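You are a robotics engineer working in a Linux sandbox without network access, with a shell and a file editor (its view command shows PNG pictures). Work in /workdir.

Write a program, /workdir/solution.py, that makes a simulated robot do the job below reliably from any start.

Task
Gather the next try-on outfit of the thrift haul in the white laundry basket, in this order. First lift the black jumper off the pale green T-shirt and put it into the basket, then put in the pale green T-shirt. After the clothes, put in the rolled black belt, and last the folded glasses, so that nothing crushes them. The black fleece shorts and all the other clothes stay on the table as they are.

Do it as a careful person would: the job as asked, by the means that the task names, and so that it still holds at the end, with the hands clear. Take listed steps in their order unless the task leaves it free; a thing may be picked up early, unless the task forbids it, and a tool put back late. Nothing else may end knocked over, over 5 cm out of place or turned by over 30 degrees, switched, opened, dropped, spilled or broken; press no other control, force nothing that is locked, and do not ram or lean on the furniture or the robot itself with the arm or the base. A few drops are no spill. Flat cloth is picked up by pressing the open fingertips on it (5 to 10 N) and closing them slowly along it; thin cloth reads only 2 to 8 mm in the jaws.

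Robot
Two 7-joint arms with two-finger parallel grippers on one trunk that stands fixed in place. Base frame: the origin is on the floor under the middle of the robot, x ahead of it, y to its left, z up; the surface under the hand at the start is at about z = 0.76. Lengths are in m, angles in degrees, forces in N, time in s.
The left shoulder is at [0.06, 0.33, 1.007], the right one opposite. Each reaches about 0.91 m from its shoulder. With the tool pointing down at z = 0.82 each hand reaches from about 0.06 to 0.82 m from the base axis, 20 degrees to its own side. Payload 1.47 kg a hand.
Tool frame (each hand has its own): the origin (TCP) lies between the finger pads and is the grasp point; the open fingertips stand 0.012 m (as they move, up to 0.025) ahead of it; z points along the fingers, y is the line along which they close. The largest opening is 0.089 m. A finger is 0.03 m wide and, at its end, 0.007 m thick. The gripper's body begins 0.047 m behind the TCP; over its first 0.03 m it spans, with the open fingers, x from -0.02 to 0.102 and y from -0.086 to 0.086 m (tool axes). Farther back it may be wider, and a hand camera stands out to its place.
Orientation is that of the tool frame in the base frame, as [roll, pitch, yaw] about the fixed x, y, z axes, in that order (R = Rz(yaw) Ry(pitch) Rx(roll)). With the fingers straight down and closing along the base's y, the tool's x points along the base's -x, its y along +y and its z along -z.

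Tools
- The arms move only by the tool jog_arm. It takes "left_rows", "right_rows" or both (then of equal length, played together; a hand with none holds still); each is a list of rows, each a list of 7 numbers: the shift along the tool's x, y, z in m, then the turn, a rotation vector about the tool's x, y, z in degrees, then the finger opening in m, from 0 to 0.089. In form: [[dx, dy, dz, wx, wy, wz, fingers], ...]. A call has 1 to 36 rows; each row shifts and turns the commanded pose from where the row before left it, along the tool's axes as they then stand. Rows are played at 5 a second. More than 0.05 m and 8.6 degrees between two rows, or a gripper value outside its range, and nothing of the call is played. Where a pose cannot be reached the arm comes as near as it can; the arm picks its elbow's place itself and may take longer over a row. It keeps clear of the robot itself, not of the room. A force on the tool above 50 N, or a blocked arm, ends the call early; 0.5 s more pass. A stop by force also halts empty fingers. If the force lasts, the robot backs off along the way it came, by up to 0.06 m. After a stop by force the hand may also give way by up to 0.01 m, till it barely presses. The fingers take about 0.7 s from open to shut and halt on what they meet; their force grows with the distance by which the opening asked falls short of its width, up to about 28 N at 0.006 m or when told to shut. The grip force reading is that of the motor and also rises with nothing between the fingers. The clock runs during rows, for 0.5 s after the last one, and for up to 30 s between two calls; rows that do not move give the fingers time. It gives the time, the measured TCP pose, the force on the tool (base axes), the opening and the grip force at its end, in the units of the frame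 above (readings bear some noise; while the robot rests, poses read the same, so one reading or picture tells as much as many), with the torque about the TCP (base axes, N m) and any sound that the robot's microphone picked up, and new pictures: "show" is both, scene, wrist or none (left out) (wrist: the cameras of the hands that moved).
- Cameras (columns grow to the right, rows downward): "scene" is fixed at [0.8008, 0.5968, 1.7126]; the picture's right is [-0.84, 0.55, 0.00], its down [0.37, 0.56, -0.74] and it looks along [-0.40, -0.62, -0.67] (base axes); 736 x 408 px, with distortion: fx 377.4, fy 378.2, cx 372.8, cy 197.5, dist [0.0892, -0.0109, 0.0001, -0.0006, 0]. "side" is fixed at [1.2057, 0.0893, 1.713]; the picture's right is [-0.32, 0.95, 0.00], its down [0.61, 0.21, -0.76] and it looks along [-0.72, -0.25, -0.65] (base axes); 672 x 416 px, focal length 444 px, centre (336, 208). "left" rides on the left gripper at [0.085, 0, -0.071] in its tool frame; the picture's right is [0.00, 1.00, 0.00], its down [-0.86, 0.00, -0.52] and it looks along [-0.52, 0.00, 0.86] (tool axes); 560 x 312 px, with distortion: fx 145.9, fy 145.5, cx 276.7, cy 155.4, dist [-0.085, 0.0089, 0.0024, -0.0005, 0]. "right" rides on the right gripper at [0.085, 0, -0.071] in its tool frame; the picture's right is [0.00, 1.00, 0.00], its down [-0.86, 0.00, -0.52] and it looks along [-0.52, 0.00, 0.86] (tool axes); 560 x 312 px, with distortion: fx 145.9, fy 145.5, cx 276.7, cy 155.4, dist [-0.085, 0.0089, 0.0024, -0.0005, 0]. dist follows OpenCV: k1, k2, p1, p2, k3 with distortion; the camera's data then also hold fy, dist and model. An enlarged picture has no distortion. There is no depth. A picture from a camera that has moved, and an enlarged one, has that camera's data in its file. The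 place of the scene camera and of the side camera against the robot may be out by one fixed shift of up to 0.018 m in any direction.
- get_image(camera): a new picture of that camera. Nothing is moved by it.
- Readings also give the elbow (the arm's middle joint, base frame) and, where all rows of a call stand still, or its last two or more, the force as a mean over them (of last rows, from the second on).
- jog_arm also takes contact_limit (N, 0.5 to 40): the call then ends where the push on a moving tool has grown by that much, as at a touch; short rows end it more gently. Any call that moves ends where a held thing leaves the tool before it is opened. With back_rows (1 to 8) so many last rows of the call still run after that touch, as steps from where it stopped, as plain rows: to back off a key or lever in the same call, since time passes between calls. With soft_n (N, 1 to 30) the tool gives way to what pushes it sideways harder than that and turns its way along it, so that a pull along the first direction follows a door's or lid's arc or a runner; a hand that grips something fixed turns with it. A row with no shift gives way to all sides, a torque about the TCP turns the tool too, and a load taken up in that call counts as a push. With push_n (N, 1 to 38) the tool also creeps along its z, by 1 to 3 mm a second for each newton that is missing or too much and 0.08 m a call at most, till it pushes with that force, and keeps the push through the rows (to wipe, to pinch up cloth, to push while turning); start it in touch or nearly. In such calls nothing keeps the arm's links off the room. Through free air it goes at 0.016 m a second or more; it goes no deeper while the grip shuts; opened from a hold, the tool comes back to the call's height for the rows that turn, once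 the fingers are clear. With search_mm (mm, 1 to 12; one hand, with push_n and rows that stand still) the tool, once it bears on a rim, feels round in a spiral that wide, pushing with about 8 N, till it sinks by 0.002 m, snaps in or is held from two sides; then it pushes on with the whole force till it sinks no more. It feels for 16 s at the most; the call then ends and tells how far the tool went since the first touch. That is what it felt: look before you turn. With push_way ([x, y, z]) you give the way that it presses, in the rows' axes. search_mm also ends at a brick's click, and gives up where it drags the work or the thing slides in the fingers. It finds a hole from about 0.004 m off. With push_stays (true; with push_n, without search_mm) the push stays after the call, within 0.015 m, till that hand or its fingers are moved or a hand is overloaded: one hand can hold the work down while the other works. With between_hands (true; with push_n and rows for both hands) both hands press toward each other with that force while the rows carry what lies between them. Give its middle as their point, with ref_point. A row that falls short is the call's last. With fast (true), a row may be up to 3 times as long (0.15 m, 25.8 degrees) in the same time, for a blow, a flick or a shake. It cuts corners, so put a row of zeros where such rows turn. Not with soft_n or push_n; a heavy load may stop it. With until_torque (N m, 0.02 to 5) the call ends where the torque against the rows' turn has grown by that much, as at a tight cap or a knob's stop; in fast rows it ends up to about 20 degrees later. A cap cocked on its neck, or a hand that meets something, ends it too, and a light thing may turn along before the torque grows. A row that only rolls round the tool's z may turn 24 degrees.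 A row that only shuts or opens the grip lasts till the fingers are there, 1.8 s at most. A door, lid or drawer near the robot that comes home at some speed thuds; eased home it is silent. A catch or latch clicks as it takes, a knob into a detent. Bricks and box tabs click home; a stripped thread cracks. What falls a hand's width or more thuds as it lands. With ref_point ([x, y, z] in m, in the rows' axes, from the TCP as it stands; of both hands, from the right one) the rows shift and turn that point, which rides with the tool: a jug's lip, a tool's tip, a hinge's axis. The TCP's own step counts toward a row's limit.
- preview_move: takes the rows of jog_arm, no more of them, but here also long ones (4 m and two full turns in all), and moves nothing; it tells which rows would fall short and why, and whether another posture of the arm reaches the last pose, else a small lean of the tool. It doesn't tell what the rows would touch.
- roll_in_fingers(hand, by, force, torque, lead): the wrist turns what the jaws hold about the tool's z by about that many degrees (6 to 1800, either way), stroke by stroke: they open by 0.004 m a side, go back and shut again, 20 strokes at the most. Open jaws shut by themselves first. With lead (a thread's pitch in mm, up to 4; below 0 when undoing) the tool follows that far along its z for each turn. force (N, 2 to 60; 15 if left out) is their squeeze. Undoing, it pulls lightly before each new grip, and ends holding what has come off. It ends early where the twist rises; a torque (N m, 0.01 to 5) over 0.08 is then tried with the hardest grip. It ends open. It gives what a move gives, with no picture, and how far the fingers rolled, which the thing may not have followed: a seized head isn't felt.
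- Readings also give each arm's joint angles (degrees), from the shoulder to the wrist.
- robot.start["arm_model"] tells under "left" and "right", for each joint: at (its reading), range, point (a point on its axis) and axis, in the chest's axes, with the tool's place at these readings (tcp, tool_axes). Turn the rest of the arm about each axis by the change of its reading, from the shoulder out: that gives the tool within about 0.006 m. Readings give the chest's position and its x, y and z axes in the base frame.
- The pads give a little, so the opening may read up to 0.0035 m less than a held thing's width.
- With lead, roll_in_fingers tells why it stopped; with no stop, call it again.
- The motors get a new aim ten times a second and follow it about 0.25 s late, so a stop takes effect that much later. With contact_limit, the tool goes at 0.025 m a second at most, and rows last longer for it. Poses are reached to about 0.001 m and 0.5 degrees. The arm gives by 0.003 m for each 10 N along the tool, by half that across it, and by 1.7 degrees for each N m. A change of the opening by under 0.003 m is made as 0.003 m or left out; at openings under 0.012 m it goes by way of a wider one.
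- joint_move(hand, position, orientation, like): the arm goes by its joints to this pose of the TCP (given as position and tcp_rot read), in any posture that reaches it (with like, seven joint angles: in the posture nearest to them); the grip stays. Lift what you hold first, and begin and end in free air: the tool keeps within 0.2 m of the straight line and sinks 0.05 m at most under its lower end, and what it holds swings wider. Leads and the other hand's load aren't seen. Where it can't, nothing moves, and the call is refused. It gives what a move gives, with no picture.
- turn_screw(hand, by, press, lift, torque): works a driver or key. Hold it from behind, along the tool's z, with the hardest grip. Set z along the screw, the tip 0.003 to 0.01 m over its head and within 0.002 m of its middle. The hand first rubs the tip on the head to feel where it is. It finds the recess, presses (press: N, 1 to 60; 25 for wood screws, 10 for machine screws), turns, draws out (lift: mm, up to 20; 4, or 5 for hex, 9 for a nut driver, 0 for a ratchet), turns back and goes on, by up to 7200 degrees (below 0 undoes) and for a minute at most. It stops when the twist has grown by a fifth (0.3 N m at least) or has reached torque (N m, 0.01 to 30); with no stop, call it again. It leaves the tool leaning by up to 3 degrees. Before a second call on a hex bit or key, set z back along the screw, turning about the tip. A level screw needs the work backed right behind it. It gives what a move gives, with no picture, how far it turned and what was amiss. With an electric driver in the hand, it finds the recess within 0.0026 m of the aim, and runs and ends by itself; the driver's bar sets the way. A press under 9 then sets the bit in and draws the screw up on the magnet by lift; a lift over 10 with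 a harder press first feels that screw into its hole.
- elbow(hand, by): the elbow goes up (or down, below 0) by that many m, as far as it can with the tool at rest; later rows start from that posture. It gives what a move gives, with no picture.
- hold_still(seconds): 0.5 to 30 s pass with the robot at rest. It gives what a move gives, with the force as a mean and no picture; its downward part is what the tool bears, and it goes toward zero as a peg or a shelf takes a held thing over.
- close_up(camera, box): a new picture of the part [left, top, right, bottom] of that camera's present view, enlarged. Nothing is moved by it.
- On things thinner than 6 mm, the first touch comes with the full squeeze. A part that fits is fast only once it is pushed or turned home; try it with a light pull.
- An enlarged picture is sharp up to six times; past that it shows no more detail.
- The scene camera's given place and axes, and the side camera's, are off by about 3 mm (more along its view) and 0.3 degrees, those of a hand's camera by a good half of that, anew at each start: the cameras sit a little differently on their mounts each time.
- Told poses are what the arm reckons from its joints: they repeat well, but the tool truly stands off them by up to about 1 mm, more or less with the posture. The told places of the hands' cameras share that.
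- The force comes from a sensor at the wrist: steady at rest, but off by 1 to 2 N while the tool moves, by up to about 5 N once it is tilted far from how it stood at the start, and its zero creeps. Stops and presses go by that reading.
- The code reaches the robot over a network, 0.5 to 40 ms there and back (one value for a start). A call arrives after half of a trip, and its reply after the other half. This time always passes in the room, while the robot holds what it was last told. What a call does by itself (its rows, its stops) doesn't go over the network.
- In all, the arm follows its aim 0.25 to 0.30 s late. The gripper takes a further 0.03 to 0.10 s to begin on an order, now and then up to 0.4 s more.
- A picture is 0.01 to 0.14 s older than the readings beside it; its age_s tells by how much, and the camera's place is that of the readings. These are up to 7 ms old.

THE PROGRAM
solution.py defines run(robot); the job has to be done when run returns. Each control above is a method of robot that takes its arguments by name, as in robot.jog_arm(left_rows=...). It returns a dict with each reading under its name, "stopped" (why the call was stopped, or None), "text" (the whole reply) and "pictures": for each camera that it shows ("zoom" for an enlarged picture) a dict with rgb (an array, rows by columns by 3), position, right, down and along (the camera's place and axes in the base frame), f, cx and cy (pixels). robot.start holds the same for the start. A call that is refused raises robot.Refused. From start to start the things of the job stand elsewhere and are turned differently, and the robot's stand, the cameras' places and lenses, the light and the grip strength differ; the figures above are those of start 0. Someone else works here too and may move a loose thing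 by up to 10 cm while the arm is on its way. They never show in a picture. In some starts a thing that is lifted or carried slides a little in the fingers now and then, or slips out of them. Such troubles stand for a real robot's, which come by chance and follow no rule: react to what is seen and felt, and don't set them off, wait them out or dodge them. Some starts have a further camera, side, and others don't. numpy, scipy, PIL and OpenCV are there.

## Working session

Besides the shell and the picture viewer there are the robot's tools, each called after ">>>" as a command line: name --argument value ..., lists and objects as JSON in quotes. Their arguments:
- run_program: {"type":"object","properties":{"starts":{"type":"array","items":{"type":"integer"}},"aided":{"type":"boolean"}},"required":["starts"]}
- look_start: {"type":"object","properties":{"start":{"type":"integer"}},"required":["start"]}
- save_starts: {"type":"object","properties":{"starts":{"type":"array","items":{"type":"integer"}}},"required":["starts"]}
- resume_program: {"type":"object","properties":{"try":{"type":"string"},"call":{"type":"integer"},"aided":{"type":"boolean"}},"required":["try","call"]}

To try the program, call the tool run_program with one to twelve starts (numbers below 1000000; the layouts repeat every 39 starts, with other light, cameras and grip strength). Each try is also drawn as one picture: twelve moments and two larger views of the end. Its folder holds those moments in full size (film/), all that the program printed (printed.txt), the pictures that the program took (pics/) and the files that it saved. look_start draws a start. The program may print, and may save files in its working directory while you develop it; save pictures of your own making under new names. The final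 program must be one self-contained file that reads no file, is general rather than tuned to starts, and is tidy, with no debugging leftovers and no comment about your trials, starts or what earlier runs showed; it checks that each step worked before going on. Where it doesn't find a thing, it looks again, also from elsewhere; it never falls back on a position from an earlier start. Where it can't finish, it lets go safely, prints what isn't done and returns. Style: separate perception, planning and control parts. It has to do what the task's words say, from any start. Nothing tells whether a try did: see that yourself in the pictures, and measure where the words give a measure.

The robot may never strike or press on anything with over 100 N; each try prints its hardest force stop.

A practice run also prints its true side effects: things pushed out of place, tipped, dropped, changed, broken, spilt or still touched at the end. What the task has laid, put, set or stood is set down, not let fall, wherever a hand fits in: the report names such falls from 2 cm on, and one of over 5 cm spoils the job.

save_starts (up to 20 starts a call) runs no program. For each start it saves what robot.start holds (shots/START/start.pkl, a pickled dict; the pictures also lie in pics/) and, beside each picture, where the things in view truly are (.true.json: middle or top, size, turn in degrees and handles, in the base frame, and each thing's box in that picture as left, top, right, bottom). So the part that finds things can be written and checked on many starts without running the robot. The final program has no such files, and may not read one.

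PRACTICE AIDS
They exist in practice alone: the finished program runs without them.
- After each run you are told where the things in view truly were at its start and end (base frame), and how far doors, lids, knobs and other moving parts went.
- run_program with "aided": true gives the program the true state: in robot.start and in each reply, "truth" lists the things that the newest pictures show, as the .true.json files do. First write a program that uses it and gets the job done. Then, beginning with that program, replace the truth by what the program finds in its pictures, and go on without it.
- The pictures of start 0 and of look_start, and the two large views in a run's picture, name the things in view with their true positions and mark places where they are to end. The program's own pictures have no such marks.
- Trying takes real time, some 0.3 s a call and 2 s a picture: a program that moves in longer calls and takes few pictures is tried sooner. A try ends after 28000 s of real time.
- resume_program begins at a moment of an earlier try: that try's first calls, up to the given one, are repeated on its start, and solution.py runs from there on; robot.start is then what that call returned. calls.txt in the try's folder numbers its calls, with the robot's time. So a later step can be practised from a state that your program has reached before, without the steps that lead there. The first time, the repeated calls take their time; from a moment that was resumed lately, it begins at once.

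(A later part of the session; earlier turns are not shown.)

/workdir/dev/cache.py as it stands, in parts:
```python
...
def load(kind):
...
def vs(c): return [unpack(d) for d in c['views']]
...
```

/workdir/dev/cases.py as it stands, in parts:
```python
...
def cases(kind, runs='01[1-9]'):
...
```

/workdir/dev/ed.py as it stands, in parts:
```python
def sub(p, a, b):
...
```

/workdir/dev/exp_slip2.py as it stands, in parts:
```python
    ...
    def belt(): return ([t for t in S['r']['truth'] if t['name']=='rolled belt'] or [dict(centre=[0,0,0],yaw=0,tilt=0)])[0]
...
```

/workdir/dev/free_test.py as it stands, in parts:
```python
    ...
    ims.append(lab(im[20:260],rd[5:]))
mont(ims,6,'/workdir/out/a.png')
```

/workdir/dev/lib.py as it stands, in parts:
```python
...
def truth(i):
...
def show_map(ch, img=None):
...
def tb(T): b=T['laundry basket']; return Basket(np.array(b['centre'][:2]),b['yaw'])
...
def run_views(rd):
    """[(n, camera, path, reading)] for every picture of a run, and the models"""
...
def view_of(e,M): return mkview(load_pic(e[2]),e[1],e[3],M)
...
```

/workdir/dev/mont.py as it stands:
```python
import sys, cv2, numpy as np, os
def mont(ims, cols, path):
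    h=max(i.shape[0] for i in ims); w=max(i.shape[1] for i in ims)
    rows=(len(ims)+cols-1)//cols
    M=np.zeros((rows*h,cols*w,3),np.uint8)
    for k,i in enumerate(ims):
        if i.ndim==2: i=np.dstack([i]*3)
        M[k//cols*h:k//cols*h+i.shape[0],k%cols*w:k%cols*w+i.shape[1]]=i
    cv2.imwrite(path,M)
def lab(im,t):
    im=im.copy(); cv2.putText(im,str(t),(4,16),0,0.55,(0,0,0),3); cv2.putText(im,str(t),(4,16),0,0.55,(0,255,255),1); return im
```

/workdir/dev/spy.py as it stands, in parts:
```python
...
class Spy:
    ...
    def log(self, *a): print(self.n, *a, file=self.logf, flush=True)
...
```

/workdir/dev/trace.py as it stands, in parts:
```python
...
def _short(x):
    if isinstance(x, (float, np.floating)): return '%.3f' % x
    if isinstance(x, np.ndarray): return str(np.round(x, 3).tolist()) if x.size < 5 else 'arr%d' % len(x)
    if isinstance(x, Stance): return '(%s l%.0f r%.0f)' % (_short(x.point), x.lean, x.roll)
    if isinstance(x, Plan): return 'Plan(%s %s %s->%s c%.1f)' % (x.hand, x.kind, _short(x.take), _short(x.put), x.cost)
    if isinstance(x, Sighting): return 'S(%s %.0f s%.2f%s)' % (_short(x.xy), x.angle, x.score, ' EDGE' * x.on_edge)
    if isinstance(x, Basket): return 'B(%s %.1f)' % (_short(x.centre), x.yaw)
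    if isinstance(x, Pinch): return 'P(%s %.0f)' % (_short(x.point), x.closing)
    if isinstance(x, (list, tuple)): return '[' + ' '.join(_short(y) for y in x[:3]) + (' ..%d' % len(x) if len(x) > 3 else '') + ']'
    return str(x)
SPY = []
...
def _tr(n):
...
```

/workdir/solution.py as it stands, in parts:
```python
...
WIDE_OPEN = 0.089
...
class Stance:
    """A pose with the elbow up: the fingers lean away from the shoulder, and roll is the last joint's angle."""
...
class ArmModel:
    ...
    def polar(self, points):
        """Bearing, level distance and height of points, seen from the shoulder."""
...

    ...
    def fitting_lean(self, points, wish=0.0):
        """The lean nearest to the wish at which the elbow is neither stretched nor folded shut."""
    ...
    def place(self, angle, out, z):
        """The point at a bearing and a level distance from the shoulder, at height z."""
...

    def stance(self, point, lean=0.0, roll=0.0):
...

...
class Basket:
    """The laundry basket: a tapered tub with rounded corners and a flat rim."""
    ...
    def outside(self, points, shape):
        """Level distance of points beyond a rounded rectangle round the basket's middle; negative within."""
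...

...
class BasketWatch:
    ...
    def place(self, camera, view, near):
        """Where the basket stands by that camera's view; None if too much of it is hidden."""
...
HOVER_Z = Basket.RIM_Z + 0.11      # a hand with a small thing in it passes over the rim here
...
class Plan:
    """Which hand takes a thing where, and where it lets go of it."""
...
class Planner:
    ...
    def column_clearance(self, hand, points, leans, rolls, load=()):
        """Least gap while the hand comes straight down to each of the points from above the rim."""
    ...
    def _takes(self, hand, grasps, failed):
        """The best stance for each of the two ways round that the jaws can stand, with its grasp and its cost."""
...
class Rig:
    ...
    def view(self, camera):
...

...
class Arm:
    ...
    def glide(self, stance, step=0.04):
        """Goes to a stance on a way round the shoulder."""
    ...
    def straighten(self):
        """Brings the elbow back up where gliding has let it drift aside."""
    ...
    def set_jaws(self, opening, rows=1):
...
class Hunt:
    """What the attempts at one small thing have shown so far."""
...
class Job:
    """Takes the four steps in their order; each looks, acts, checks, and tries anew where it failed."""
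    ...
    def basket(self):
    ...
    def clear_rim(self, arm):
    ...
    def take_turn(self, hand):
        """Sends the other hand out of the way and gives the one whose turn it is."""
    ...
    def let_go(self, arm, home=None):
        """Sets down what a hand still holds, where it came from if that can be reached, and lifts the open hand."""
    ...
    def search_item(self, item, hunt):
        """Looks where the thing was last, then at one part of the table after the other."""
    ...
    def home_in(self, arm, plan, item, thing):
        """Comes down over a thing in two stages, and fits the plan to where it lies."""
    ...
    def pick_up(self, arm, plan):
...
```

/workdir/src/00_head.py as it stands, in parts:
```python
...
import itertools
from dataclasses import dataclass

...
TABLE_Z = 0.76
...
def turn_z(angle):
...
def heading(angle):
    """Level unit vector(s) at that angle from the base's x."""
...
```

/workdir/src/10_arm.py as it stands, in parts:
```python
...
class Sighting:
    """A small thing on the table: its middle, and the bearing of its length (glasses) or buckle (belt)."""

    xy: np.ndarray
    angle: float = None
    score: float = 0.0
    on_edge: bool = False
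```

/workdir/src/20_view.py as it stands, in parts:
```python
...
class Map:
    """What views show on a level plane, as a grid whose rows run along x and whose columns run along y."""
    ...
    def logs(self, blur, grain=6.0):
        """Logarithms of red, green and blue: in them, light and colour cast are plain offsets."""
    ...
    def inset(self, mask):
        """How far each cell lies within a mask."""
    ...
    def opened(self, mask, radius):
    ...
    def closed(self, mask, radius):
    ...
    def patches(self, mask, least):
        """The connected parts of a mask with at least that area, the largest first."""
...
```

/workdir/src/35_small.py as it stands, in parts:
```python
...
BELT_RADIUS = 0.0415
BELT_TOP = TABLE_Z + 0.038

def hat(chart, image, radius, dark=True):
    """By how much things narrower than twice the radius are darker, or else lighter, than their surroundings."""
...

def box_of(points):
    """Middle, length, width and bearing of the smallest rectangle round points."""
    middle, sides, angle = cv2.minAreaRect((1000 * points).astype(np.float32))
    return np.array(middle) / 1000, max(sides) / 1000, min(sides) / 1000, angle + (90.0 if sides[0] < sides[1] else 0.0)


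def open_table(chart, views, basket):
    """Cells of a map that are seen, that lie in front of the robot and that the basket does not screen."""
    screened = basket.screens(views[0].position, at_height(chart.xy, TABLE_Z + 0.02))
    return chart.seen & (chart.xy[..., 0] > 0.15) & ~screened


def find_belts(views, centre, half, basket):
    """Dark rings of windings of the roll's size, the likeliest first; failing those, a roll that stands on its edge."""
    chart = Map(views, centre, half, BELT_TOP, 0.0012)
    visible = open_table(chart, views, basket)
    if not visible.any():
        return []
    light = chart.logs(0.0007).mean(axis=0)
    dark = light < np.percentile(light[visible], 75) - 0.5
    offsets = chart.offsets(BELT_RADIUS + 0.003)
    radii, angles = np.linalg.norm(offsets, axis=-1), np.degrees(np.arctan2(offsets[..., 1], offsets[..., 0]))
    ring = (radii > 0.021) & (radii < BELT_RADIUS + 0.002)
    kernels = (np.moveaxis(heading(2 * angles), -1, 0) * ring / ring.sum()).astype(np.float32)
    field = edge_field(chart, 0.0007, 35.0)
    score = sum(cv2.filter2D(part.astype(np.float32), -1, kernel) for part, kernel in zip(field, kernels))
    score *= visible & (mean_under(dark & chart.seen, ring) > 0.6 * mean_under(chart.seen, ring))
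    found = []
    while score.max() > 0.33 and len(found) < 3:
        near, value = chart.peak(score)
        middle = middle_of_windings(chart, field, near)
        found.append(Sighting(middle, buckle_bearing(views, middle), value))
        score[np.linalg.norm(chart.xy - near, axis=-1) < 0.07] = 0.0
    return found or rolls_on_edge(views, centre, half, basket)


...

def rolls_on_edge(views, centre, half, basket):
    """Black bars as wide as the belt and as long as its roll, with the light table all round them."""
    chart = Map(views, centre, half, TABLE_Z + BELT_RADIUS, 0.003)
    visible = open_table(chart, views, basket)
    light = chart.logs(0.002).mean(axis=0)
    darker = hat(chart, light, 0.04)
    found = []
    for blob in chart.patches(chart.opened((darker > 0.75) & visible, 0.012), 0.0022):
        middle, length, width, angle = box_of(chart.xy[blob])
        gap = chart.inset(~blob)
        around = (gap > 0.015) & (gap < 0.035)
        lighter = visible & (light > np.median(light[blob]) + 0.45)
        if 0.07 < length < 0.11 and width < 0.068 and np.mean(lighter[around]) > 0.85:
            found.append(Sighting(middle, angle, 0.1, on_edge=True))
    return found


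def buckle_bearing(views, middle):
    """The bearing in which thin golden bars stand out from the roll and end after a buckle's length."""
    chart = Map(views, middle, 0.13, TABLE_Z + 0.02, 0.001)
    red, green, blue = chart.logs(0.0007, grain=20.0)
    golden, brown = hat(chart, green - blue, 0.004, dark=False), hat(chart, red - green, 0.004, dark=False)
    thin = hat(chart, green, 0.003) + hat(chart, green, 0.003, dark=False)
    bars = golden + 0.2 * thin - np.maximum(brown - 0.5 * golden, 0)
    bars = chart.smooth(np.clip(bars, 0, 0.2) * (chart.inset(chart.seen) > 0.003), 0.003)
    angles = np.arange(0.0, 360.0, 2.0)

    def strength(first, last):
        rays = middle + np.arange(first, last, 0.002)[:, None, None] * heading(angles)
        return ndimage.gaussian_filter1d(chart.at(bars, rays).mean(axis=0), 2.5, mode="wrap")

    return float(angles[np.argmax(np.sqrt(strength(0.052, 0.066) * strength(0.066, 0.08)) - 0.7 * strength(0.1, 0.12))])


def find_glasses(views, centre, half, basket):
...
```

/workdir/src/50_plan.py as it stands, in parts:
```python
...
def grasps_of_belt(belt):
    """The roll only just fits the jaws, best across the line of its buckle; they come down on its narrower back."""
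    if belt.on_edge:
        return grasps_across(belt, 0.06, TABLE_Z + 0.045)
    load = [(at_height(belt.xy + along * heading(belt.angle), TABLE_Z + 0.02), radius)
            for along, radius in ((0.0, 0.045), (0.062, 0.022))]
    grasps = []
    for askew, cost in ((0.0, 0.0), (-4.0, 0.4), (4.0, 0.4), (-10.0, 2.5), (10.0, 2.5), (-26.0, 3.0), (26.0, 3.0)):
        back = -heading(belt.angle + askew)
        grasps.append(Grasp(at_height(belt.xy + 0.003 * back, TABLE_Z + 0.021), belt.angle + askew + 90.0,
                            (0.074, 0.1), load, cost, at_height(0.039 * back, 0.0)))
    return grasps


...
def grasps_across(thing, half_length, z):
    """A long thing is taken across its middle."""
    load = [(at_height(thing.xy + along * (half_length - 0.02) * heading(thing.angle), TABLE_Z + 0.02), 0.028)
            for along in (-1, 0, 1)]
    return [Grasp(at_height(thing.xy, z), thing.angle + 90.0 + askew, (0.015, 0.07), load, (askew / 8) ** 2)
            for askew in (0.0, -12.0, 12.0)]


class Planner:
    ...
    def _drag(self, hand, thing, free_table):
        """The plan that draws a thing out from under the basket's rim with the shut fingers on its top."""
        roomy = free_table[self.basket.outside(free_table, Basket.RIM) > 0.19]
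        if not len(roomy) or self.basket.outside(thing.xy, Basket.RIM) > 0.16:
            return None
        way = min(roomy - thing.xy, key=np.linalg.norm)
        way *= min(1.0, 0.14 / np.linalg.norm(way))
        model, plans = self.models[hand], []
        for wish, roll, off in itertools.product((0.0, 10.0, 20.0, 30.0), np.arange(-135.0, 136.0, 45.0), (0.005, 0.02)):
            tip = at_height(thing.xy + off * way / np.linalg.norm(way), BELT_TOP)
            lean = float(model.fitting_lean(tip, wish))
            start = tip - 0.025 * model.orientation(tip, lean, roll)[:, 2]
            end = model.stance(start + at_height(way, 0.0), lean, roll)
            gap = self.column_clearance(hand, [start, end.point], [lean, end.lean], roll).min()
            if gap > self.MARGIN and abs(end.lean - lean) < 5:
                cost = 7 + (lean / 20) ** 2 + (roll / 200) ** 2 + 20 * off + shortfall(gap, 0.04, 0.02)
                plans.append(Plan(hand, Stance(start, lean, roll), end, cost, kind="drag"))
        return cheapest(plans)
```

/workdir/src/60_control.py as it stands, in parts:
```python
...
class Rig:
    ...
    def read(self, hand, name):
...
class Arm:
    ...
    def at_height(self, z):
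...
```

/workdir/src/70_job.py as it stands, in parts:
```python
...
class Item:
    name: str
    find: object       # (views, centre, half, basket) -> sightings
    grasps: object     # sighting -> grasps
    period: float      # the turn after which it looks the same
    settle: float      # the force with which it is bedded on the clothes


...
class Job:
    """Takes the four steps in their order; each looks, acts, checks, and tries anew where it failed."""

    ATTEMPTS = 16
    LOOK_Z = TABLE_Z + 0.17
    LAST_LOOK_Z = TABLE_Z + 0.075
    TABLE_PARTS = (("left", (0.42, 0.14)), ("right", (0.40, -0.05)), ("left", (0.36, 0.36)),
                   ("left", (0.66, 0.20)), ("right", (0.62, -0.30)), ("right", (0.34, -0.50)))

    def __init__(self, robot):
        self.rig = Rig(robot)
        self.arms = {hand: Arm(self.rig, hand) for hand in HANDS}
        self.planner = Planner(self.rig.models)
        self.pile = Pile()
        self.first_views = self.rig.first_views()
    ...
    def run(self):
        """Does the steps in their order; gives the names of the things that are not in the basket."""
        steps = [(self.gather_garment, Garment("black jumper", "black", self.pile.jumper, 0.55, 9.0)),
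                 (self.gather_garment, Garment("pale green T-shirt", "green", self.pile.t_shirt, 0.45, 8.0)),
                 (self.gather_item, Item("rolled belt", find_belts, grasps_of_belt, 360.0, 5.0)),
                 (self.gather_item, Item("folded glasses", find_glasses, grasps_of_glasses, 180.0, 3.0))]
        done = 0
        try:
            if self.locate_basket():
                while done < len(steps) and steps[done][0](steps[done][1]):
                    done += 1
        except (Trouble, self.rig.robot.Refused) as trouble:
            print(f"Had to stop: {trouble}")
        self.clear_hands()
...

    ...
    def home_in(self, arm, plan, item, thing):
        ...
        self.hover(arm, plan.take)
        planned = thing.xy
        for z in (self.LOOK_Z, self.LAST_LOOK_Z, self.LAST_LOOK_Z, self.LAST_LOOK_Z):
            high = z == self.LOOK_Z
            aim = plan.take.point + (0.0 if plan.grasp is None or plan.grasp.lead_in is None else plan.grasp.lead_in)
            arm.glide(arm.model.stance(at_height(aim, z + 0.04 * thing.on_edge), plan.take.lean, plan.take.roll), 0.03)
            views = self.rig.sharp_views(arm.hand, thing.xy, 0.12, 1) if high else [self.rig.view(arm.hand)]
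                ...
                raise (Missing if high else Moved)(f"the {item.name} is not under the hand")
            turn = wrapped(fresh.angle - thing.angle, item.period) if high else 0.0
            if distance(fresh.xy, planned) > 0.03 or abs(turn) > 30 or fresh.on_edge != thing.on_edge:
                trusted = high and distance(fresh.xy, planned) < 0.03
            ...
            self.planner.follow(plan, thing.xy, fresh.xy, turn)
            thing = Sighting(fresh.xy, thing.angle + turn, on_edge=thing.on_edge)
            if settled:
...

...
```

```bash
cd /workdir && cat dev/cases.py; cut -c1-200 runs/017_start29/log.txt | grep -v "place B" | sed -n 22,120p
```

```text
"""cases(kind) -> list of dicts for every logged find_belts / find_glasses call"""
import sys, re; sys.path.insert(0,'/workdir/dev')
from lib import *
def cases(kind, runs='01[1-9]'):
    name={'belts':'rolled belt','glasses':'folded glasses'}[kind]; out=[]
    for rd in sorted(glob.glob(f'/workdir/runs/{runs}_start*')):
        if not os.path.exists(rd+'/log.txt'): continue
        E,M=run_views(rd); B=tb(truth(int(rd.split('start')[-1])%39)); byn={e[0]:e for e in E}; seen=set()
        for l in open(rd+'/log.txt'):
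            m=re.match(r'(\d+) find_(belts|glasses) ',l)
            if not m: continue
            n=int(m.group(1)); es=[byn[n]]
            if es[0][1] not in HANDS:
                while es[0][3]['tool']!='close_up': es=[byn[es[0][0]-1]]
            while es[0][3]['tool']=='close_up': es.insert(0,byn[es[0][0]-1])
            tj=es[0][2][:-4]+'.true.json'
            T={}
            for c in [json.loads(x) for x in open(rd+'/calls.jsonl')][:n]:
                for t in c.get('truth',[]): T[t['name']]=t
            if name not in T: continue
            t=T[name]; hand=es[0][1]; p=es[0][3][hand+'_position']
            if t['centre'][2]>.80 or B.outside(t['centre'],Basket.MOUTH)<0: continue
            key=(hand,tuple(np.round(p,2)),tuple(np.round(t['centre'],2)))
            if key in seen: continue
            seen.add(key); stage='survey' if p[2]>1.2 else 'look' if p[2]>.9 else 'last'
            out.append(dict(id=rd.split('/')[-1].replace('start','')+':%d'%n,es=es,M=M,B=B,t=t,stage=stage,own=m.group(2)==kind,hand=hand))
    return out
def views_of(c): return [view_of(e,c['M']) for e in c['es']]
def area_of(c):
    v=view_of(c['es'][0],c['M'])
    if c['stage']!='survey': return np.array(c['t']['centre'][:2])+[.01,-.01],.22
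    z=[view_of(e,c['M']) for e in c['es'][1:]]
    a=sum(w.axes[2] for w in z) if False else v.axes[2]
    d=v.axes[2]*np.cos(np.radians(19))-v.axes[1]*np.sin(np.radians(19))
    return (v.position+d*(TABLE_Z-v.position[2])/d[2])[:2],.45
59 lay_in_basket  l [0.45, -0.299, 1.14] w0.0887 F0.5 t112
63 cloth_in_basket [0.025 []] 
63 gather_garment True pale green T-shirt
68 find_belts [S([0.363, 0.13] 86 s0.63)] T([0.364, 0.151, 0.779] 87.0 tilt 1)
68 free_places arr181 
68 small_thing Plan(right basket ([0.363, 0.127, 0.781] l0 r-30)->([0.614, -0.323, 0.788] l0 r-135) c0.1) 
73 find_belts [S([0.364, 0.135] 86 s0.76)] T([0.364, 0.151, 0.779] 87.0 tilt 1)
75 find_belts [S([0.363, 0.136] 86 s0.77)] T([0.364, 0.151, 0.779] 87.0 tilt 1)
75 home_in  r [0.361, 0.093, 0.835] w0.0887 F0.2 t129
77 feel False r [0.36, 0.094, 0.781] w0.0887 F0.4 t133
78 set_jaws  r [0.36, 0.094, 0.781] w0.0621 F0.1 t136
79 set_jaws  r [0.36, 0.094, 0.781] w0.0887 F0.1 t136
81 set_jaws  r [0.364, 0.137, 0.781] w0.0856 F-0.1 t140
81 grip  r [0.364, 0.137, 0.781] w0.0856 F-0.1 t140
82 STOPPED stopped in row 5 (right hand): the held thing left the tool; the commanded pose is now the measured one
83 !! pick_up Slipped the right hand is empty
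84 set_jaws  r [0.363, 0.137, 0.851] w0.0887 F0.1 t145
85 let_go  r [0.363, 0.137, 1.139] w0.0887 F-0.3 t148
91 find_belts [S([0.357, 0.146] 92 s0.66)] T([0.358, 0.166, 0.779] 91.0 tilt 1)
91 free_places arr183 
91 small_thing Plan(right basket ([0.357, 0.143, 0.781] l0 r-34)->([0.614, -0.323, 0.788] l0 r-135) c0.1) 
97 find_belts [S([0.358, 0.15] 90 s0.77)] T([0.358, 0.166, 0.779] 91.0 tilt 1)
99 find_belts [S([0.414, 0.168] 72 s0.81)] T([0.42, 0.185, 0.779] 85.0 tilt 1)
99 !! home_in Moved the rolled belt lies otherwise than planned
100 set_jaws  r [0.359, 0.107, 0.834] w0.0887 F0.0 t166
101 let_go  r [0.36, 0.109, 1.14] w0.0887 F-0.7 t169
107 find_belts [S([0.42, 0.165] 82 s0.69)] T([0.423, 0.186, 0.779] 84.0 tilt 1)
107 free_places arr150 
107 small_thing Plan(right basket ([0.42, 0.162, 0.781] l0 r-28)->([0.614, -0.323, 0.788] l0 r-135) c0.1) 
113 find_belts [S([0.422, 0.169] 82 s0.77)] T([0.423, 0.186, 0.779] 84.0 tilt 1)
115 find_belts [S([0.422, 0.169] 84 s0.78)] T([0.423, 0.186, 0.779] 84.0 tilt 1)
115 home_in  r [0.415, 0.128, 0.835] w0.0887 F0.0 t184
117 feel False r [0.417, 0.128, 0.781] w0.0887 F0.0 t188
118 set_jaws  r [0.417, 0.128, 0.782] w0.0615 F-0.2 t190
119 set_jaws  r [0.417, 0.128, 0.782] w0.0887 F-0.4 t191
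121 set_jaws  r [0.422, 0.171, 0.781] w0.0867 F-0.4 t195
121 grip  r [0.422, 0.171, 0.781] w0.0867 F-0.4 t195
122 STOPPED stopped in row 5 (right hand): the held thing left the tool; the commanded pose is now the measured one
123 !! pick_up Slipped the right hand is empty
124 set_jaws  r [0.422, 0.171, 0.851] w0.0887 F-0.3 t200
125 let_go  r [0.422, 0.17, 1.14] w0.0884 F-0.5 t202
131 find_belts [S([0.403, 0.184] 64 s0.65)] T([0.411, 0.204, 0.779] 65.0 tilt 1)
131 free_places arr171 
131 small_thing Plan(right basket ([0.402, 0.182, 0.781] l0 r-8)->([0.614, -0.323, 0.788] l0 r-135) c0.1) 
137 find_belts [S([0.405, 0.189] 64 s0.76)] T([0.411, 0.204, 0.779] 65.0 tilt 1)
139 find_belts [S([0.405, 0.189] 64 s0.75)] T([0.411, 0.204, 0.779] 65.0 tilt 1)
139 home_in  r [0.385, 0.152, 0.836] w0.0887 F-0.3 t218
141 feel False r [0.386, 0.152, 0.781] w0.0887 F-0.2 t222
142 set_jaws  r [0.386, 0.152, 0.781] w0.0615 F-0.1 t224
143 set_jaws  r [0.386, 0.152, 0.781] w0.0887 F-0.1 t225
145 set_jaws  r [0.405, 0.19, 0.781] w0.0856 F-0.7 t229
145 grip  r [0.405, 0.19, 0.781] w0.0856 F-0.7 t229
146 pick_up  r [0.405, 0.19, 0.851] w0.0856 F-1.9 t230
148 STOPPED stopped in row 8 (right hand): the held thing left the tool; the commanded pose is now the measured one
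149 !! set_down Slipped the right hand is empty
150 set_jaws  r [0.599, 0.041, 1.138] w0.0884 F-0.6 t240
150 let_go  r [0.599, 0.041, 1.138] w0.0884 F-0.6 t240
157 find_belts [S([0.631, 0.075] 36 s0.72)] T([0.646, 0.089, 0.779] 36.0 tilt 1)
157 free_places arr138 
157 small_thing Plan(left basket ([0.628, 0.074, 0.781] l0 r60)->([0.314, -0.321, 0.788] l0 r60) c1.8) 
162 find_belts [S([0.634, 0.077] 36 s0.76)] T([0.646, 0.089, 0.779] 36.0 tilt 1)
164 find_belts [S([0.635, 0.078] 36 s0.73)] T([0.646, 0.089, 0.779] 36.0 tilt 1)
164 home_in  l [0.6, 0.052, 0.835] w0.0887 F0.0 t253
166 feel False l [0.601, 0.054, 0.782] w0.0887 F0.6 t256
167 set_jaws  l [0.601, 0.054, 0.781] w0.0621 F0.6 t259
168 set_jaws  l [0.601, 0.054, 0.781] w0.0887 F0.6 t260
170 set_jaws  l [0.636, 0.078, 0.782] w0.0861 F0.2 t264
170 grip  l [0.636, 0.078, 0.782] w0.0861 F0.2 t264
171 pick_up  l [0.636, 0.079, 0.851] w0.0861 F-1.6 t265
180 feel True l [0.314, -0.32, 0.812] w0.0856 F0.4 t287
182 set_jaws  l [0.314, -0.32, 0.812] w0.0893 F-0.3 t288
185 set_jaws  l [0.295, -0.318, 0.892] w0.0708 F0.5 t293
186 set_down Plan(left basket ([0.632, 0.076, 0.781] l0 r60)->([0.314, -0.321, 0.788] l0 r60) c1.8) T([0.314, -0.328, 0.798] -16.0 tilt 17)
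186 gather_item True rolled belt
191 find_glasses [S([0.283, 0.439] 91 s0.19)] T([0.278, 0.441, 0.781] 90.0 tilt 0)
191 free_places arr329 
191 small_thing Plan(left relay ([0.283, 0.439, 0.789] l0 r64)->([0.34, 0.12, 0.789] l0 r-85) c4.1) 
195 find_glasses [S([0.279, 0.44] 90 s0.23)] T([0.278, 0.441, 0.781] 90.0 tilt 0)
197 find_glasses [S([0.279, 0.438] 91 s0.25)] T([0.278, 0.441, 0.781] 90.0 tilt 0)
197 home_in  l [0.279, 0.44, 0.835] w0.0887 F0.7 t304
199 feel False l [0.28, 0.438, 0.789] w0.0887 F0.5 t307
200 set_jaws  l [0.28, 0.438, 0.79] w0.0447 F4.5 t309
200 grip  l [0.28, 0.438, 0.79] w0.0447 F4.5 t309
201 pick_up  l [0.278, 0.439, 0.859] w0.0400 F0.0 t310
204 feel True l [0.34, 0.12, 0.797] w0.0400 F0.6 t322
205 set_jaws  l [0.34, 0.12, 0.797] w0.0699 F0.4 t324
207 set_jaws  l [0.339, 0.121, 0.872] w0.0249 F0.5 t327
208 set_down Plan(left relay ([0.279, 0.438, 0.789] l0 r64)->([0.34, 0.12, 0.789] l0 r-85) c4.1) T([0.343, 0.116, 0.781] -122.0 tilt 0)
213 find_glasses [S([0.339, 0.113] 59 s0.23)] T([0.343, 0.116, 0.781] -122.0 tilt 0)
213 free_places arr207 
213 small_thing Plan(right basket ([0.339, 0.113, 0.789] l0 r-1)->([0.616, -0.293, 0.796] l0 r-45) c0.2) 
218 find_glasses [S([0.339, 0.114] 58 s0.25)] T([0.343, 0.116, 0.781] -122.0 tilt 0)
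220 find_glasses [S([0.337, 0.112] 57 s0.23)] T([0.343, 0.116, 0.781] -122.0 tilt 0)
220 home_in  r [0.338, 0.114, 0.835] w0.0884 F0.3 t342
222 feel False r [0.337, 0.112, 0.789] w0.0884 F-0.2 t346
223 set_jaws  r [0.337, 0.112, 0.79] w0.0464 F3.0 t347
223 grip  r [0.337, 0.112, 0.79] w0.0464 F3.0 t347
224 pick_up  r [0.338, 0.112, 0.859] w0.0429 F-1.0 t349
233 feel True r [0.616, -0.294, 0.808] w0.0400 F-0.4 t371
```

```bash
cd /workdir && cat dev/ed.py && python - <<'E'
import sys; sys.path.insert(0,'dev')
s=open('src/35_small.py').read()
a=s.index('def rolls_on_edge'); b=s.index('def buckle_bearing')
new='''def rolls_on_edge(views, centre, half, basket):
    """Patches, darker and greyer than the table all round them, that have the outline of a roll on its edge."""
    chart = Map(views, centre, half, TABLE_Z + BELT_RADIUS, 0.0025)
    visible = open_table(chart, views, basket)
    red, _, blue = chart.logs(0.0012)
    shade = 2 * red - blue
    darker, found = hat(chart, shade, 0.055), []
    for least in (0.4, 0.55, 0.7, 0.9):
        dark = ndimage.binary_fill_holes(chart.closed((darker > least) & visible, 0.005))
        for blob in chart.patches(chart.opened(dark, 0.01), 0.0022):
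            middle, angle, misfit = fit_roll_on_edge(chart.xy[blob], views[0].position)
            gap = chart.inset(~blob)
            around = shade[visible & (gap > 0.01) & (gap < 0.03)]
            if misfit < 0.004 and np.mean(around > np.median(shade[blob]) + 0.35) > 0.85:
                found.append(Sighting(middle, angle, 0.004 - misfit, on_edge=True))
    return sorted(found, key=lambda roll: -roll.score)[:1]


def fit_roll_on_edge(points, eye):
    """Middle, bearing and misfit of the roll that covers those points, seen from an eye, at its axis's height."""
    directions, angles = heading(np.arange(0, 360, 15)), np.arange(0.0, 180.0, 2.0)
    middle = points.mean(axis=0)
    axis = at_height(middle, TABLE_Z + BELT_RADIUS)
    rims = np.array([[BELT_RADIUS * c, side * BELT_WIDTH / 2, BELT_RADIUS * s] for c, s in directions for side in (-1, 1)])
    rays = axis + np.array([rims @ turn_z(angle).T for angle in angles]) - eye
    outlines = (eye + rays * (axis[2] - eye[2]) / rays[..., 2:])[..., :2]
    misses = (outlines @ directions.T).max(axis=1) - (points @ directions.T).max(axis=0)
    shifts = misses @ directions * 2 / len(directions)
    misfits = np.sqrt(np.mean((misses - shifts @ directions.T) ** 2, axis=1))
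    best = np.argmin(misfits)
    return middle - shifts[best], float(angles[best]), float(misfits[best])


'''
s=s[:a]+new+s[b:]
a=s.index('def box_of'); b=s.index('def open_table')
s=s[:a]+s[b:]
s=s.replace("BELT_TOP = TABLE_Z + 0.038","BELT_WIDTH = 0.038\nBELT_TOP = TABLE_Z + BELT_WIDTH")
open('src/35_small.py','w').write(s)
E
grep -n box_of src/*.py
cat > dev/eval_edge.py <<'E'
"""eval_edge.py RUNDIRS: on-edge detection in all distinct views where the belt is tilted"""
import sys,re,time; sys.path.insert(0,'/workdir/dev')
from lib import *
for rd in sys.argv[1:]:
    E,M=run_views(rd); B=tb(truth(int(rd.split('start')[-1])%39)); byn={e[0]:e for e in E}; seen=set()
    calls=[json.loads(x) for x in open(rd+'/calls.jsonl')]
    for l in open(rd+'/log.txt'):
        m=re.match(r'(\d+) find_belts ',l)
        if not m: continue
        n=int(m.group(1)); es=[byn[n]]
        while es[0][3]['tool']=='close_up': es.insert(0,byn[es[0][0]-1])
        T={}
        for c in calls[:n]:
            for t in c.get('truth',[]): T[t['name']]=t
        t=T['rolled belt']; hand=es[0][1]; p=es[0][3][hand+'_position']
        key=(hand,tuple(np.round(p,2)),tuple(np.round(t['centre'],2)))
        if t['tilt']<30 or key in seen: continue
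        seen.add(key); V=[view_of(e,M) for e in es]; t0=time.time()
        r=rolls_on_edge(V,np.array(t['centre'][:2])+[.02,.03],.45 if p[2]>1.2 else .22,B)
        d=np.array(t['centre'])-V[0].position
        print(rd[5:],n,hand,'z%.2f slant %.0f'%(p[2],np.degrees(np.arctan2(np.hypot(*d[:2]),-d[2]))),t['centre'],t['yaw'],t['tilt'],[(np.round(s.xy,3).tolist(),s.angle,round(4-1000*s.score,1)) for s in r],'%.1fs'%(time.time()-t0))
E
python dev/eval_edge.py runs/017_start33
```

```text
def sub(p, a, b):
    p='/workdir/'+p; s=open(p).read(); assert s.count(a)==1, (p, a, s.count(a)); open(p,'w').write(s.replace(a,b))
def between(p, a, b, new):
    """replace from the start of a up to (not including) b"""
    p='/workdir/'+p; s=open(p).read(); assert s.count(a)==1, (p,a,s.count(a)); i=s.index(a); j=s.index(b,i+len(a)) if b else len(s); open(p,'w').write(s[:i]+new+s[j:])
017_start33 105 left z1.34 slant 4 [0.433, -0.01, 0.803] 174.0 90 [([0.451, -0.011], 174.0, 3.5)] 0.1s
017_start33 110 left z1.34 slant 13 [0.433, -0.01, 0.803] 174.0 90 [([0.451, -0.007], 174.0, 1.4)] 0.1s
017_start33 117 right z1.34 slant 1 [0.433, -0.01, 0.803] 174.0 90 [([0.445, -0.009], 174.0, 3.7)] 0.1s
017_start33 122 right z1.34 slant 5 [0.433, -0.01, 0.803] 174.0 90 [([0.446, -0.009], 174.0, 2.6)] 0.1s
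017_start33 128 left z1.34 slant 31 [0.433, -0.01, 0.803] 174.0 90 [([0.449, -0.005], 172.0, 1.5)] 0.1s
017_start33 134 left z1.34 slant 23 [0.433, -0.01, 0.803] 174.0 90 [([0.452, -0.007], 176.0, 1.6)] 0.1s
017_start33 138 left z0.97 slant 21 [0.433, -0.01, 0.803] 174.0 90 [([0.45, -0.011], 176.0, 1.5)] 0.0s
017_start33 146 left z1.34 slant 1 [0.433, -0.01, 0.803] 174.0 90 [([0.451, -0.01], 174.0, 3.4)] 0.1s
017_start33 158 right z1.34 slant 1 [0.433, -0.01, 0.803] 174.0 90 [([0.445, -0.009], 174.0, 3.6)] 0.1s
017_start33 182 right z1.34 slant 27 [0.433, -0.01, 0.803] 174.0 90 [] 0.1s
017_start33 187 right z1.34 slant 39 [0.433, -0.01, 0.803] 174.0 90 [] 0.1s
017_start33 194 left z1.34 slant 1 [0.433, -0.01, 0.803] 174.0 90 [([0.452, -0.011], 172.0, 3.3)] 0.1s
017_start33 206 right z1.34 slant 1 [0.433, -0.01, 0.803] 174.0 90 [([0.446, -0.009], 174.0, 3.3)] 0.1s
017_start33 252 right z1.34 slant 5 [0.433, -0.01, 0.803] 174.0 90 [([0.445, -0.009], 172.0, 2.9)] 0.1s
017_start33 312 right z1.34 slant 27 [0.433, -0.01, 0.803] 174.0 90 [] 0.1s
017_start33 406 right z1.34 slant 39 [0.433, -0.01, 0.803] 174.0 90 [] 0.1s
```

```bash
cd /workdir && cat > /tmp/e.py <<'E'
import sys,re,time; sys.path.insert(0,'/workdir/dev')
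from lib import *
rd='/workdir/runs/017_start33'
E,M=run_views(rd); B=tb(truth(33)); byn={e[0]:e for e in E}
ims=[]
for n in (105,117,122,138,134,128):
    es=[byn[n]]
    while es[0][3]['tool']=='close_up': es.insert(0,byn[es[0][0]-1])
    V=[view_of(e,M) for e in es]
    chart=Map(V,(0.45,-0.01),0.14,TABLE_Z+BELT_RADIUS,0.0025)
    red,_,blue=chart.logs(0.0012); shade=2*red-blue; d=hat(chart,shade,0.055)
    ims.append(cv2.resize(show_map(chart),(260,260),interpolation=cv2.INTER_NEAREST))
    ims.append(cv2.resize(show_map(chart,np.repeat(d[...,None]*150,3,2)),(260,260),interpolation=cv2.INTER_NEAREST))
mont(ims,6,'/workdir/out/a.png')
E
python /tmp/e.py
```

```text
(no output)
```

View /workdir/out/a.png

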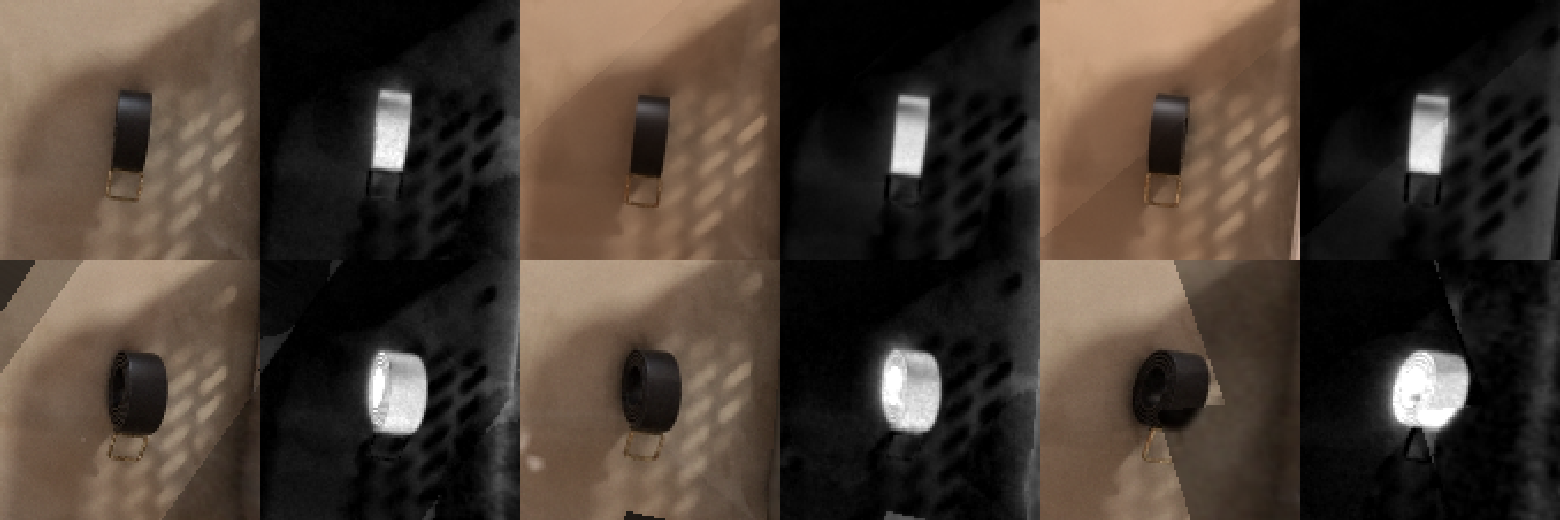

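```bash
cd /workdir && python - <<'E'
import sys; sys.path.insert(0,'dev')
from ed import *
sub('src/35_small.py',"chart.opened(dark, 0.01), 0.0022","chart.opened(dark, 0.005), 0.0022")
sub('src/35_small.py',"(0.4, 0.55, 0.7, 0.9)","(0.45, 0.6, 0.8, 1.0)")
E
python dev/eval_edge.py runs/017_start33 | cut -c1-150
cat > /tmp/fp.py <<'E'
import sys; sys.path.insert(0,'/workdir/dev')
from cache import *
n=0
for kind in ('glasses','belts'):
    for c in load(kind):
        if kind=='belts' and c['t']['tilt']>30: continue
        r=rolls_on_edge(vs(c),c['centre'],c['half'],c['B']); n+=1
        if r: print(kind,c['id'],c['stage'],c['own'],c['t']['centre'],[(np.round(s.xy,3).tolist(),s.angle,round(4-1000*s.score,1)) for s in r])
print(n)
E
timeout 550 python dev/cache.py
```

```text
017_start33 105 left z1.34 slant 4 [0.433, -0.01, 0.803] 174.0 90 [([0.451, -0.011], 174.0, 2.4)] 0.1s
017_start33 110 left z1.34 slant 13 [0.433, -0.01, 0.803] 174.0 90 [([0.451, -0.007], 174.0, 1.2)] 0.1s
017_start33 117 right z1.34 slant 1 [0.433, -0.01, 0.803] 174.0 90 [([0.444, -0.009], 174.0, 2.6)] 0.1s
017_start33 122 right z1.34 slant 5 [0.433, -0.01, 0.803] 174.0 90 [([0.445, -0.009], 172.0, 2.6)] 0.1s
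017_start33 128 left z1.34 slant 31 [0.433, -0.01, 0.803] 174.0 90 [([0.449, -0.005], 172.0, 1.6)] 0.1s
017_start33 134 left z1.34 slant 23 [0.433, -0.01, 0.803] 174.0 90 [([0.451, -0.008], 176.0, 1.8)] 0.1s
017_start33 138 left z0.97 slant 21 [0.433, -0.01, 0.803] 174.0 90 [([0.45, -0.012], 174.0, 1.5)] 0.0s
017_start33 146 left z1.34 slant 1 [0.433, -0.01, 0.803] 174.0 90 [([0.451, -0.01], 174.0, 3.1)] 0.1s
017_start33 158 right z1.34 slant 1 [0.433, -0.01, 0.803] 174.0 90 [([0.444, -0.009], 174.0, 2.6)] 0.1s
017_start33 182 right z1.34 slant 27 [0.433, -0.01, 0.803] 174.0 90 [] 0.1s
017_start33 187 right z1.34 slant 39 [0.433, -0.01, 0.803] 174.0 90 [] 0.1s
017_start33 194 left z1.34 slant 1 [0.433, -0.01, 0.803] 174.0 90 [([0.451, -0.01], 174.0, 3.1)] 0.1s
017_start33 206 right z1.34 slant 1 [0.433, -0.01, 0.803] 174.0 90 [([0.445, -0.009], 174.0, 2.4)] 0.1s
017_start33 252 right z1.34 slant 5 [0.433, -0.01, 0.803] 174.0 90 [([0.446, -0.009], 172.0, 2.3)] 0.1s
017_start33 312 right z1.34 slant 27 [0.433, -0.01, 0.803] 174.0 90 [] 0.1s
017_start33 406 right z1.34 slant 39 [0.433, -0.01, 0.803] 174.0 90 [] 0.1sTraceback (most recent call last):
  File "/workdir/dev/cache.py", line 15, in <module>
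    for c in cases(kind):
             ~~~~~^^^^^^
  File "/workdir/dev/cases.py", line 8, in cases
    E,M=run_views(rd); B=tb(truth(int(rd.split('start')[-1])%39)); byn={e[0]:e for e in E}; seen=set()
        ~~~~~~~~~^^^^
  File "/workdir/dev/lib.py", line 35, in run_views
    calls=[json.loads(l) for l in open(rd+'/calls.jsonl')]
                                  ~~~~^^^^^^^^^^^^^^^^^^^
FileNotFoundError: [Errno 2] No such file or directory: '/workdir/runs/013_start24/calls.jsonl'
```

```bash
cd /workdir && timeout 550 python /tmp/fp.py
```

```text
glasses 012_37:74 look False [0.355, 0.199, 0.781] [([0.309, 0.066], 124.0, 3.7)]
belts 011_16:78 look True [0.279, -0.009, 0.779] [([0.259, -0.035], 160.0, 3.8)]
belts 012_10:75 look True [0.305, 0.182, 0.779] [([0.295, 0.213], 30.0, 3.4)]
belts 012_10:99 look True [0.306, 0.177, 0.779] [([0.297, 0.208], 20.0, 2.9)]
belts 012_10:123 look True [0.309, 0.166, 0.779] [([0.301, 0.197], 30.0, 3.6)]
belts 012_37:74 look True [0.277, 0.056, 0.779] [([0.309, 0.066], 120.0, 3.6)]
295
```

```bash
cd /workdir && python - <<'E'
import sys; sys.path.insert(0,'dev')
from ed import *
sub('src/35_small.py',"""            if misfit < 0.004 and np.mean(around > np.median(shade[blob]) + 0.35) > 0.85:
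                found.append(Sighting(middle, angle, 0.004 - misfit, on_edge=True))
    return sorted(found, key=lambda roll: -roll.score)[:1]
""","""            if misfit < 0.0045 and len(around) and np.mean(around > np.median(shade[blob]) + 0.35) > 0.85:
                found.append(Sighting(middle, angle, -misfit, top=TABLE_Z + 2 * BELT_RADIUS))
    return sorted(found, key=lambda roll: -roll.score)[:1]
""")
sub('src/35_small.py',"Sighting(middle, buckle_bearing(views, middle), value)","Sighting(middle, buckle_bearing(views, middle), value, period=360.0)")
sub('src/10_arm.py','''    """A small thing on the table: its middle, and the bearing of its length (glasses) or buckle (belt)."""

    xy: np.ndarray
    angle: float = None
    score: float = 0.0
    on_edge: bool = False
''','''    """A small thing on the table: its middle, and the bearing of its length or its buckle."""

    xy: np.ndarray
    angle: float
    score: float = 0.0
    period: float = 180.0           # the turn after which it looks the same
    top: float = TABLE_Z + 0.038
''')
sub('src/50_plan.py','''    if belt.on_edge:
        return grasps_across(belt, 0.06, TABLE_Z + 0.045)
''','''    if belt.top > BELT_TOP + 0.02:
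        return grasps_across(belt, 0.085, belt.top - 0.013)
''')
sub('src/50_plan.py','''    """A long thing is taken across its middle."""
    load = [(at_height(thing.xy + along * (half_length - 0.02) * heading(thing.angle), TABLE_Z + 0.02), 0.028)
            for along in (-1, 0, 1)]
''','''    """A long thing, or a roll on its edge, is taken across its middle."""
    middle = at_height(thing.xy, (TABLE_Z + thing.top) / 2)
    load = [(middle + along * (half_length - 0.02) * at_height(heading(thing.angle), 0.0), 0.028)
            for along in (-1, 0, 1)]
''')
sub('src/50_plan.py',"np.linalg.norm(way), BELT_TOP)","np.linalg.norm(way), thing.top)")
sub('src/70_job.py',"    period: float      # the turn after which it looks the same\n","")
sub('src/70_job.py',"grasps_of_belt, 360.0, 5.0","grasps_of_belt, 5.0")
sub('src/70_job.py',"grasps_of_glasses, 180.0, 3.0","grasps_of_glasses, 3.0")
sub('src/70_job.py','''    LOOK_Z = TABLE_Z + 0.17
    LAST_LOOK_Z = TABLE_Z + 0.075
''','''    LOOK_ABOVE = 0.132
    LAST_LOOK_ABOVE = 0.037
''')
sub('src/70_job.py','''        for z in (self.LOOK_Z, self.LAST_LOOK_Z, self.LAST_LOOK_Z, self.LAST_LOOK_Z):
            high = z == self.LOOK_Z
''','''        for above in [self.LOOK_ABOVE] + 3 * [self.LAST_LOOK_ABOVE]:
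            high = above == self.LOOK_ABOVE
''')
sub('src/70_job.py',"at_height(aim, z + 0.04 * thing.on_edge)","at_height(aim, thing.top + above)")
sub('src/70_job.py',"fresh.angle - thing.angle, item.period)","fresh.angle - thing.angle, thing.period)")
sub('src/70_job.py',"fresh.on_edge != thing.on_edge","fresh.top != thing.top")
sub('src/70_job.py',"Sighting(fresh.xy, thing.angle + turn, on_edge=thing.on_edge)","replace(fresh, angle=thing.angle + turn)")
sub('src/00_head.py',"from dataclasses import dataclass","from dataclasses import dataclass, replace")
sub('dev/trace.py',"' EDGE' * x.on_edge","' EDGE' * (x.top > .82)")
sub('dev/eval_edge.py',"round(4-1000*s.score,1)","round(-1000*s.score,1)")
sub('dev/cases.py',"if not os.path.exists(rd+'/log.txt'): continue","if not os.path.exists(rd+'/log.txt') or not os.path.exists(rd+'/calls.jsonl'): continue")
E
grep -n "on_edge" src/*.py; ls dev; cat dev/only_small.py; cat dev/exp_*drop* 2>/dev/null | head -60
```

```text
src/35_small.py:48:    return found or rolls_on_edge(views, centre, half, basket)
src/35_small.py:66:def rolls_on_edge(views, centre, half, basket):
src/35_small.py:76:            middle, angle, misfit = fit_roll_on_edge(chart.xy[blob], views[0].position)
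src/35_small.py:84:def fit_roll_on_edge(points, eye):
aided.py
base.py
cache.py
calls.py
cases.py
ed.py
eval_edge.py
eval_glasses.py
exp_belt.py
exp_jm.py
exp_slip.py
exp_slip2.py
exp_slip3.py
free_test.py
gaps.py
grips.py
hold.py
ids.py
lib.py
m.py
mont.py
only_small.py
plan_test.py
pp.py
spy.py
tail.sh
trace.py
def _skip(self, g):
    if self.pile.place is None: self.pile.jumper(self.first_views['left'], self.basket)
    return True
Job.gather_garment = _skip
```

```bash
cd /workdir && cat > dev/exp_edge.py <<'E'


# ---- dev: first stands the belt on its edge somewhere, then does the normal job ----
_gi = Job.gather_item
def _tip(self, item, rng):
    hunt = Hunt(); thing = self.search_item(item, hunt)
    if thing is None or thing.top > .82: return
    takes = self.planner._takes('left', item.grasps(thing), ())
    if not takes: return
    take, grasp, _ = min(takes, key=lambda t: t[2])
    plan = Plan('left', take, take, 0, grasp=grasp); arm = self.take_turn('left'); m = arm.model
    self.home_in(arm, plan, item, thing); self.pick_up(arm, plan)
    want = rng.choice([0.03, 0.05, 0.08, 0.12, 0.2]); opts = []
    for x in np.arange(.40, .70, .02):
        for y in np.arange(-.3, .3, .02):
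            p = np.array([x, y, .845]); o = self.basket.outside(p, Basket.RIM)
            if o < 0.02 or np.linalg.norm(self.pile.outline - p[:2], axis=1).min() > .15 or x > self.pile.place[0] - .03: continue
            roll = rng.choice([-35., -20., 20., 35.])
            if abs(m.fitting_lean(p, 74.) - 74) > .1: continue
            if self.planner.column_clearance('left', p, 74., roll)[0] > .012: opts.append((abs(o - want) + .02 * rng.random(), p, roll))
    if not opts: self.let_go(arm, plan.take); return
    _, p, roll = min(opts, key=lambda o: o[0]); st = Stance(p, 74., roll)
    self.clear_rim(arm); arm.glide(m.stance(at_height(p, HOVER_Z), 74., roll)); arm.straighten(); arm.glide(st, step=.03)
    arm.set_jaws(WIDE_OPEN, rows=3)
    a, out, _ = m.polar(p); arm.glide(m.stance(m.place(a, out - .07, .89), 74., roll), step=.015); self.clear_rim(arm)
    self.rig.view('scene'); SPY[0].log('TIPPED', want, _tr('rolled belt'))
def _gather(self, item):
    if item.name == 'rolled belt':
        rng = np.random.default_rng(int(1e5 * abs(self.rig.robot.start['left_position'][0])))
        for k in range(3):
            try: _tip(self, item, rng)
            except Trouble as e: SPY[0].log('tip trouble', e); self.let_go(self.arms['left'])
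            if SPY[0].truth['rolled belt']['tilt'] > 30: break
        SPY[0].log('EXPERIMENT OVER')
    return _gi(self, item)
Job.gather_item = _gather
Job.ATTEMPTS = 6
E
cat src/*.py dev/spy.py dev/trace.py dev/exp_edge.py > solution.py && python -c "import ast;ast.parse(open('solution.py').read())"
```

```text
(no output)
```

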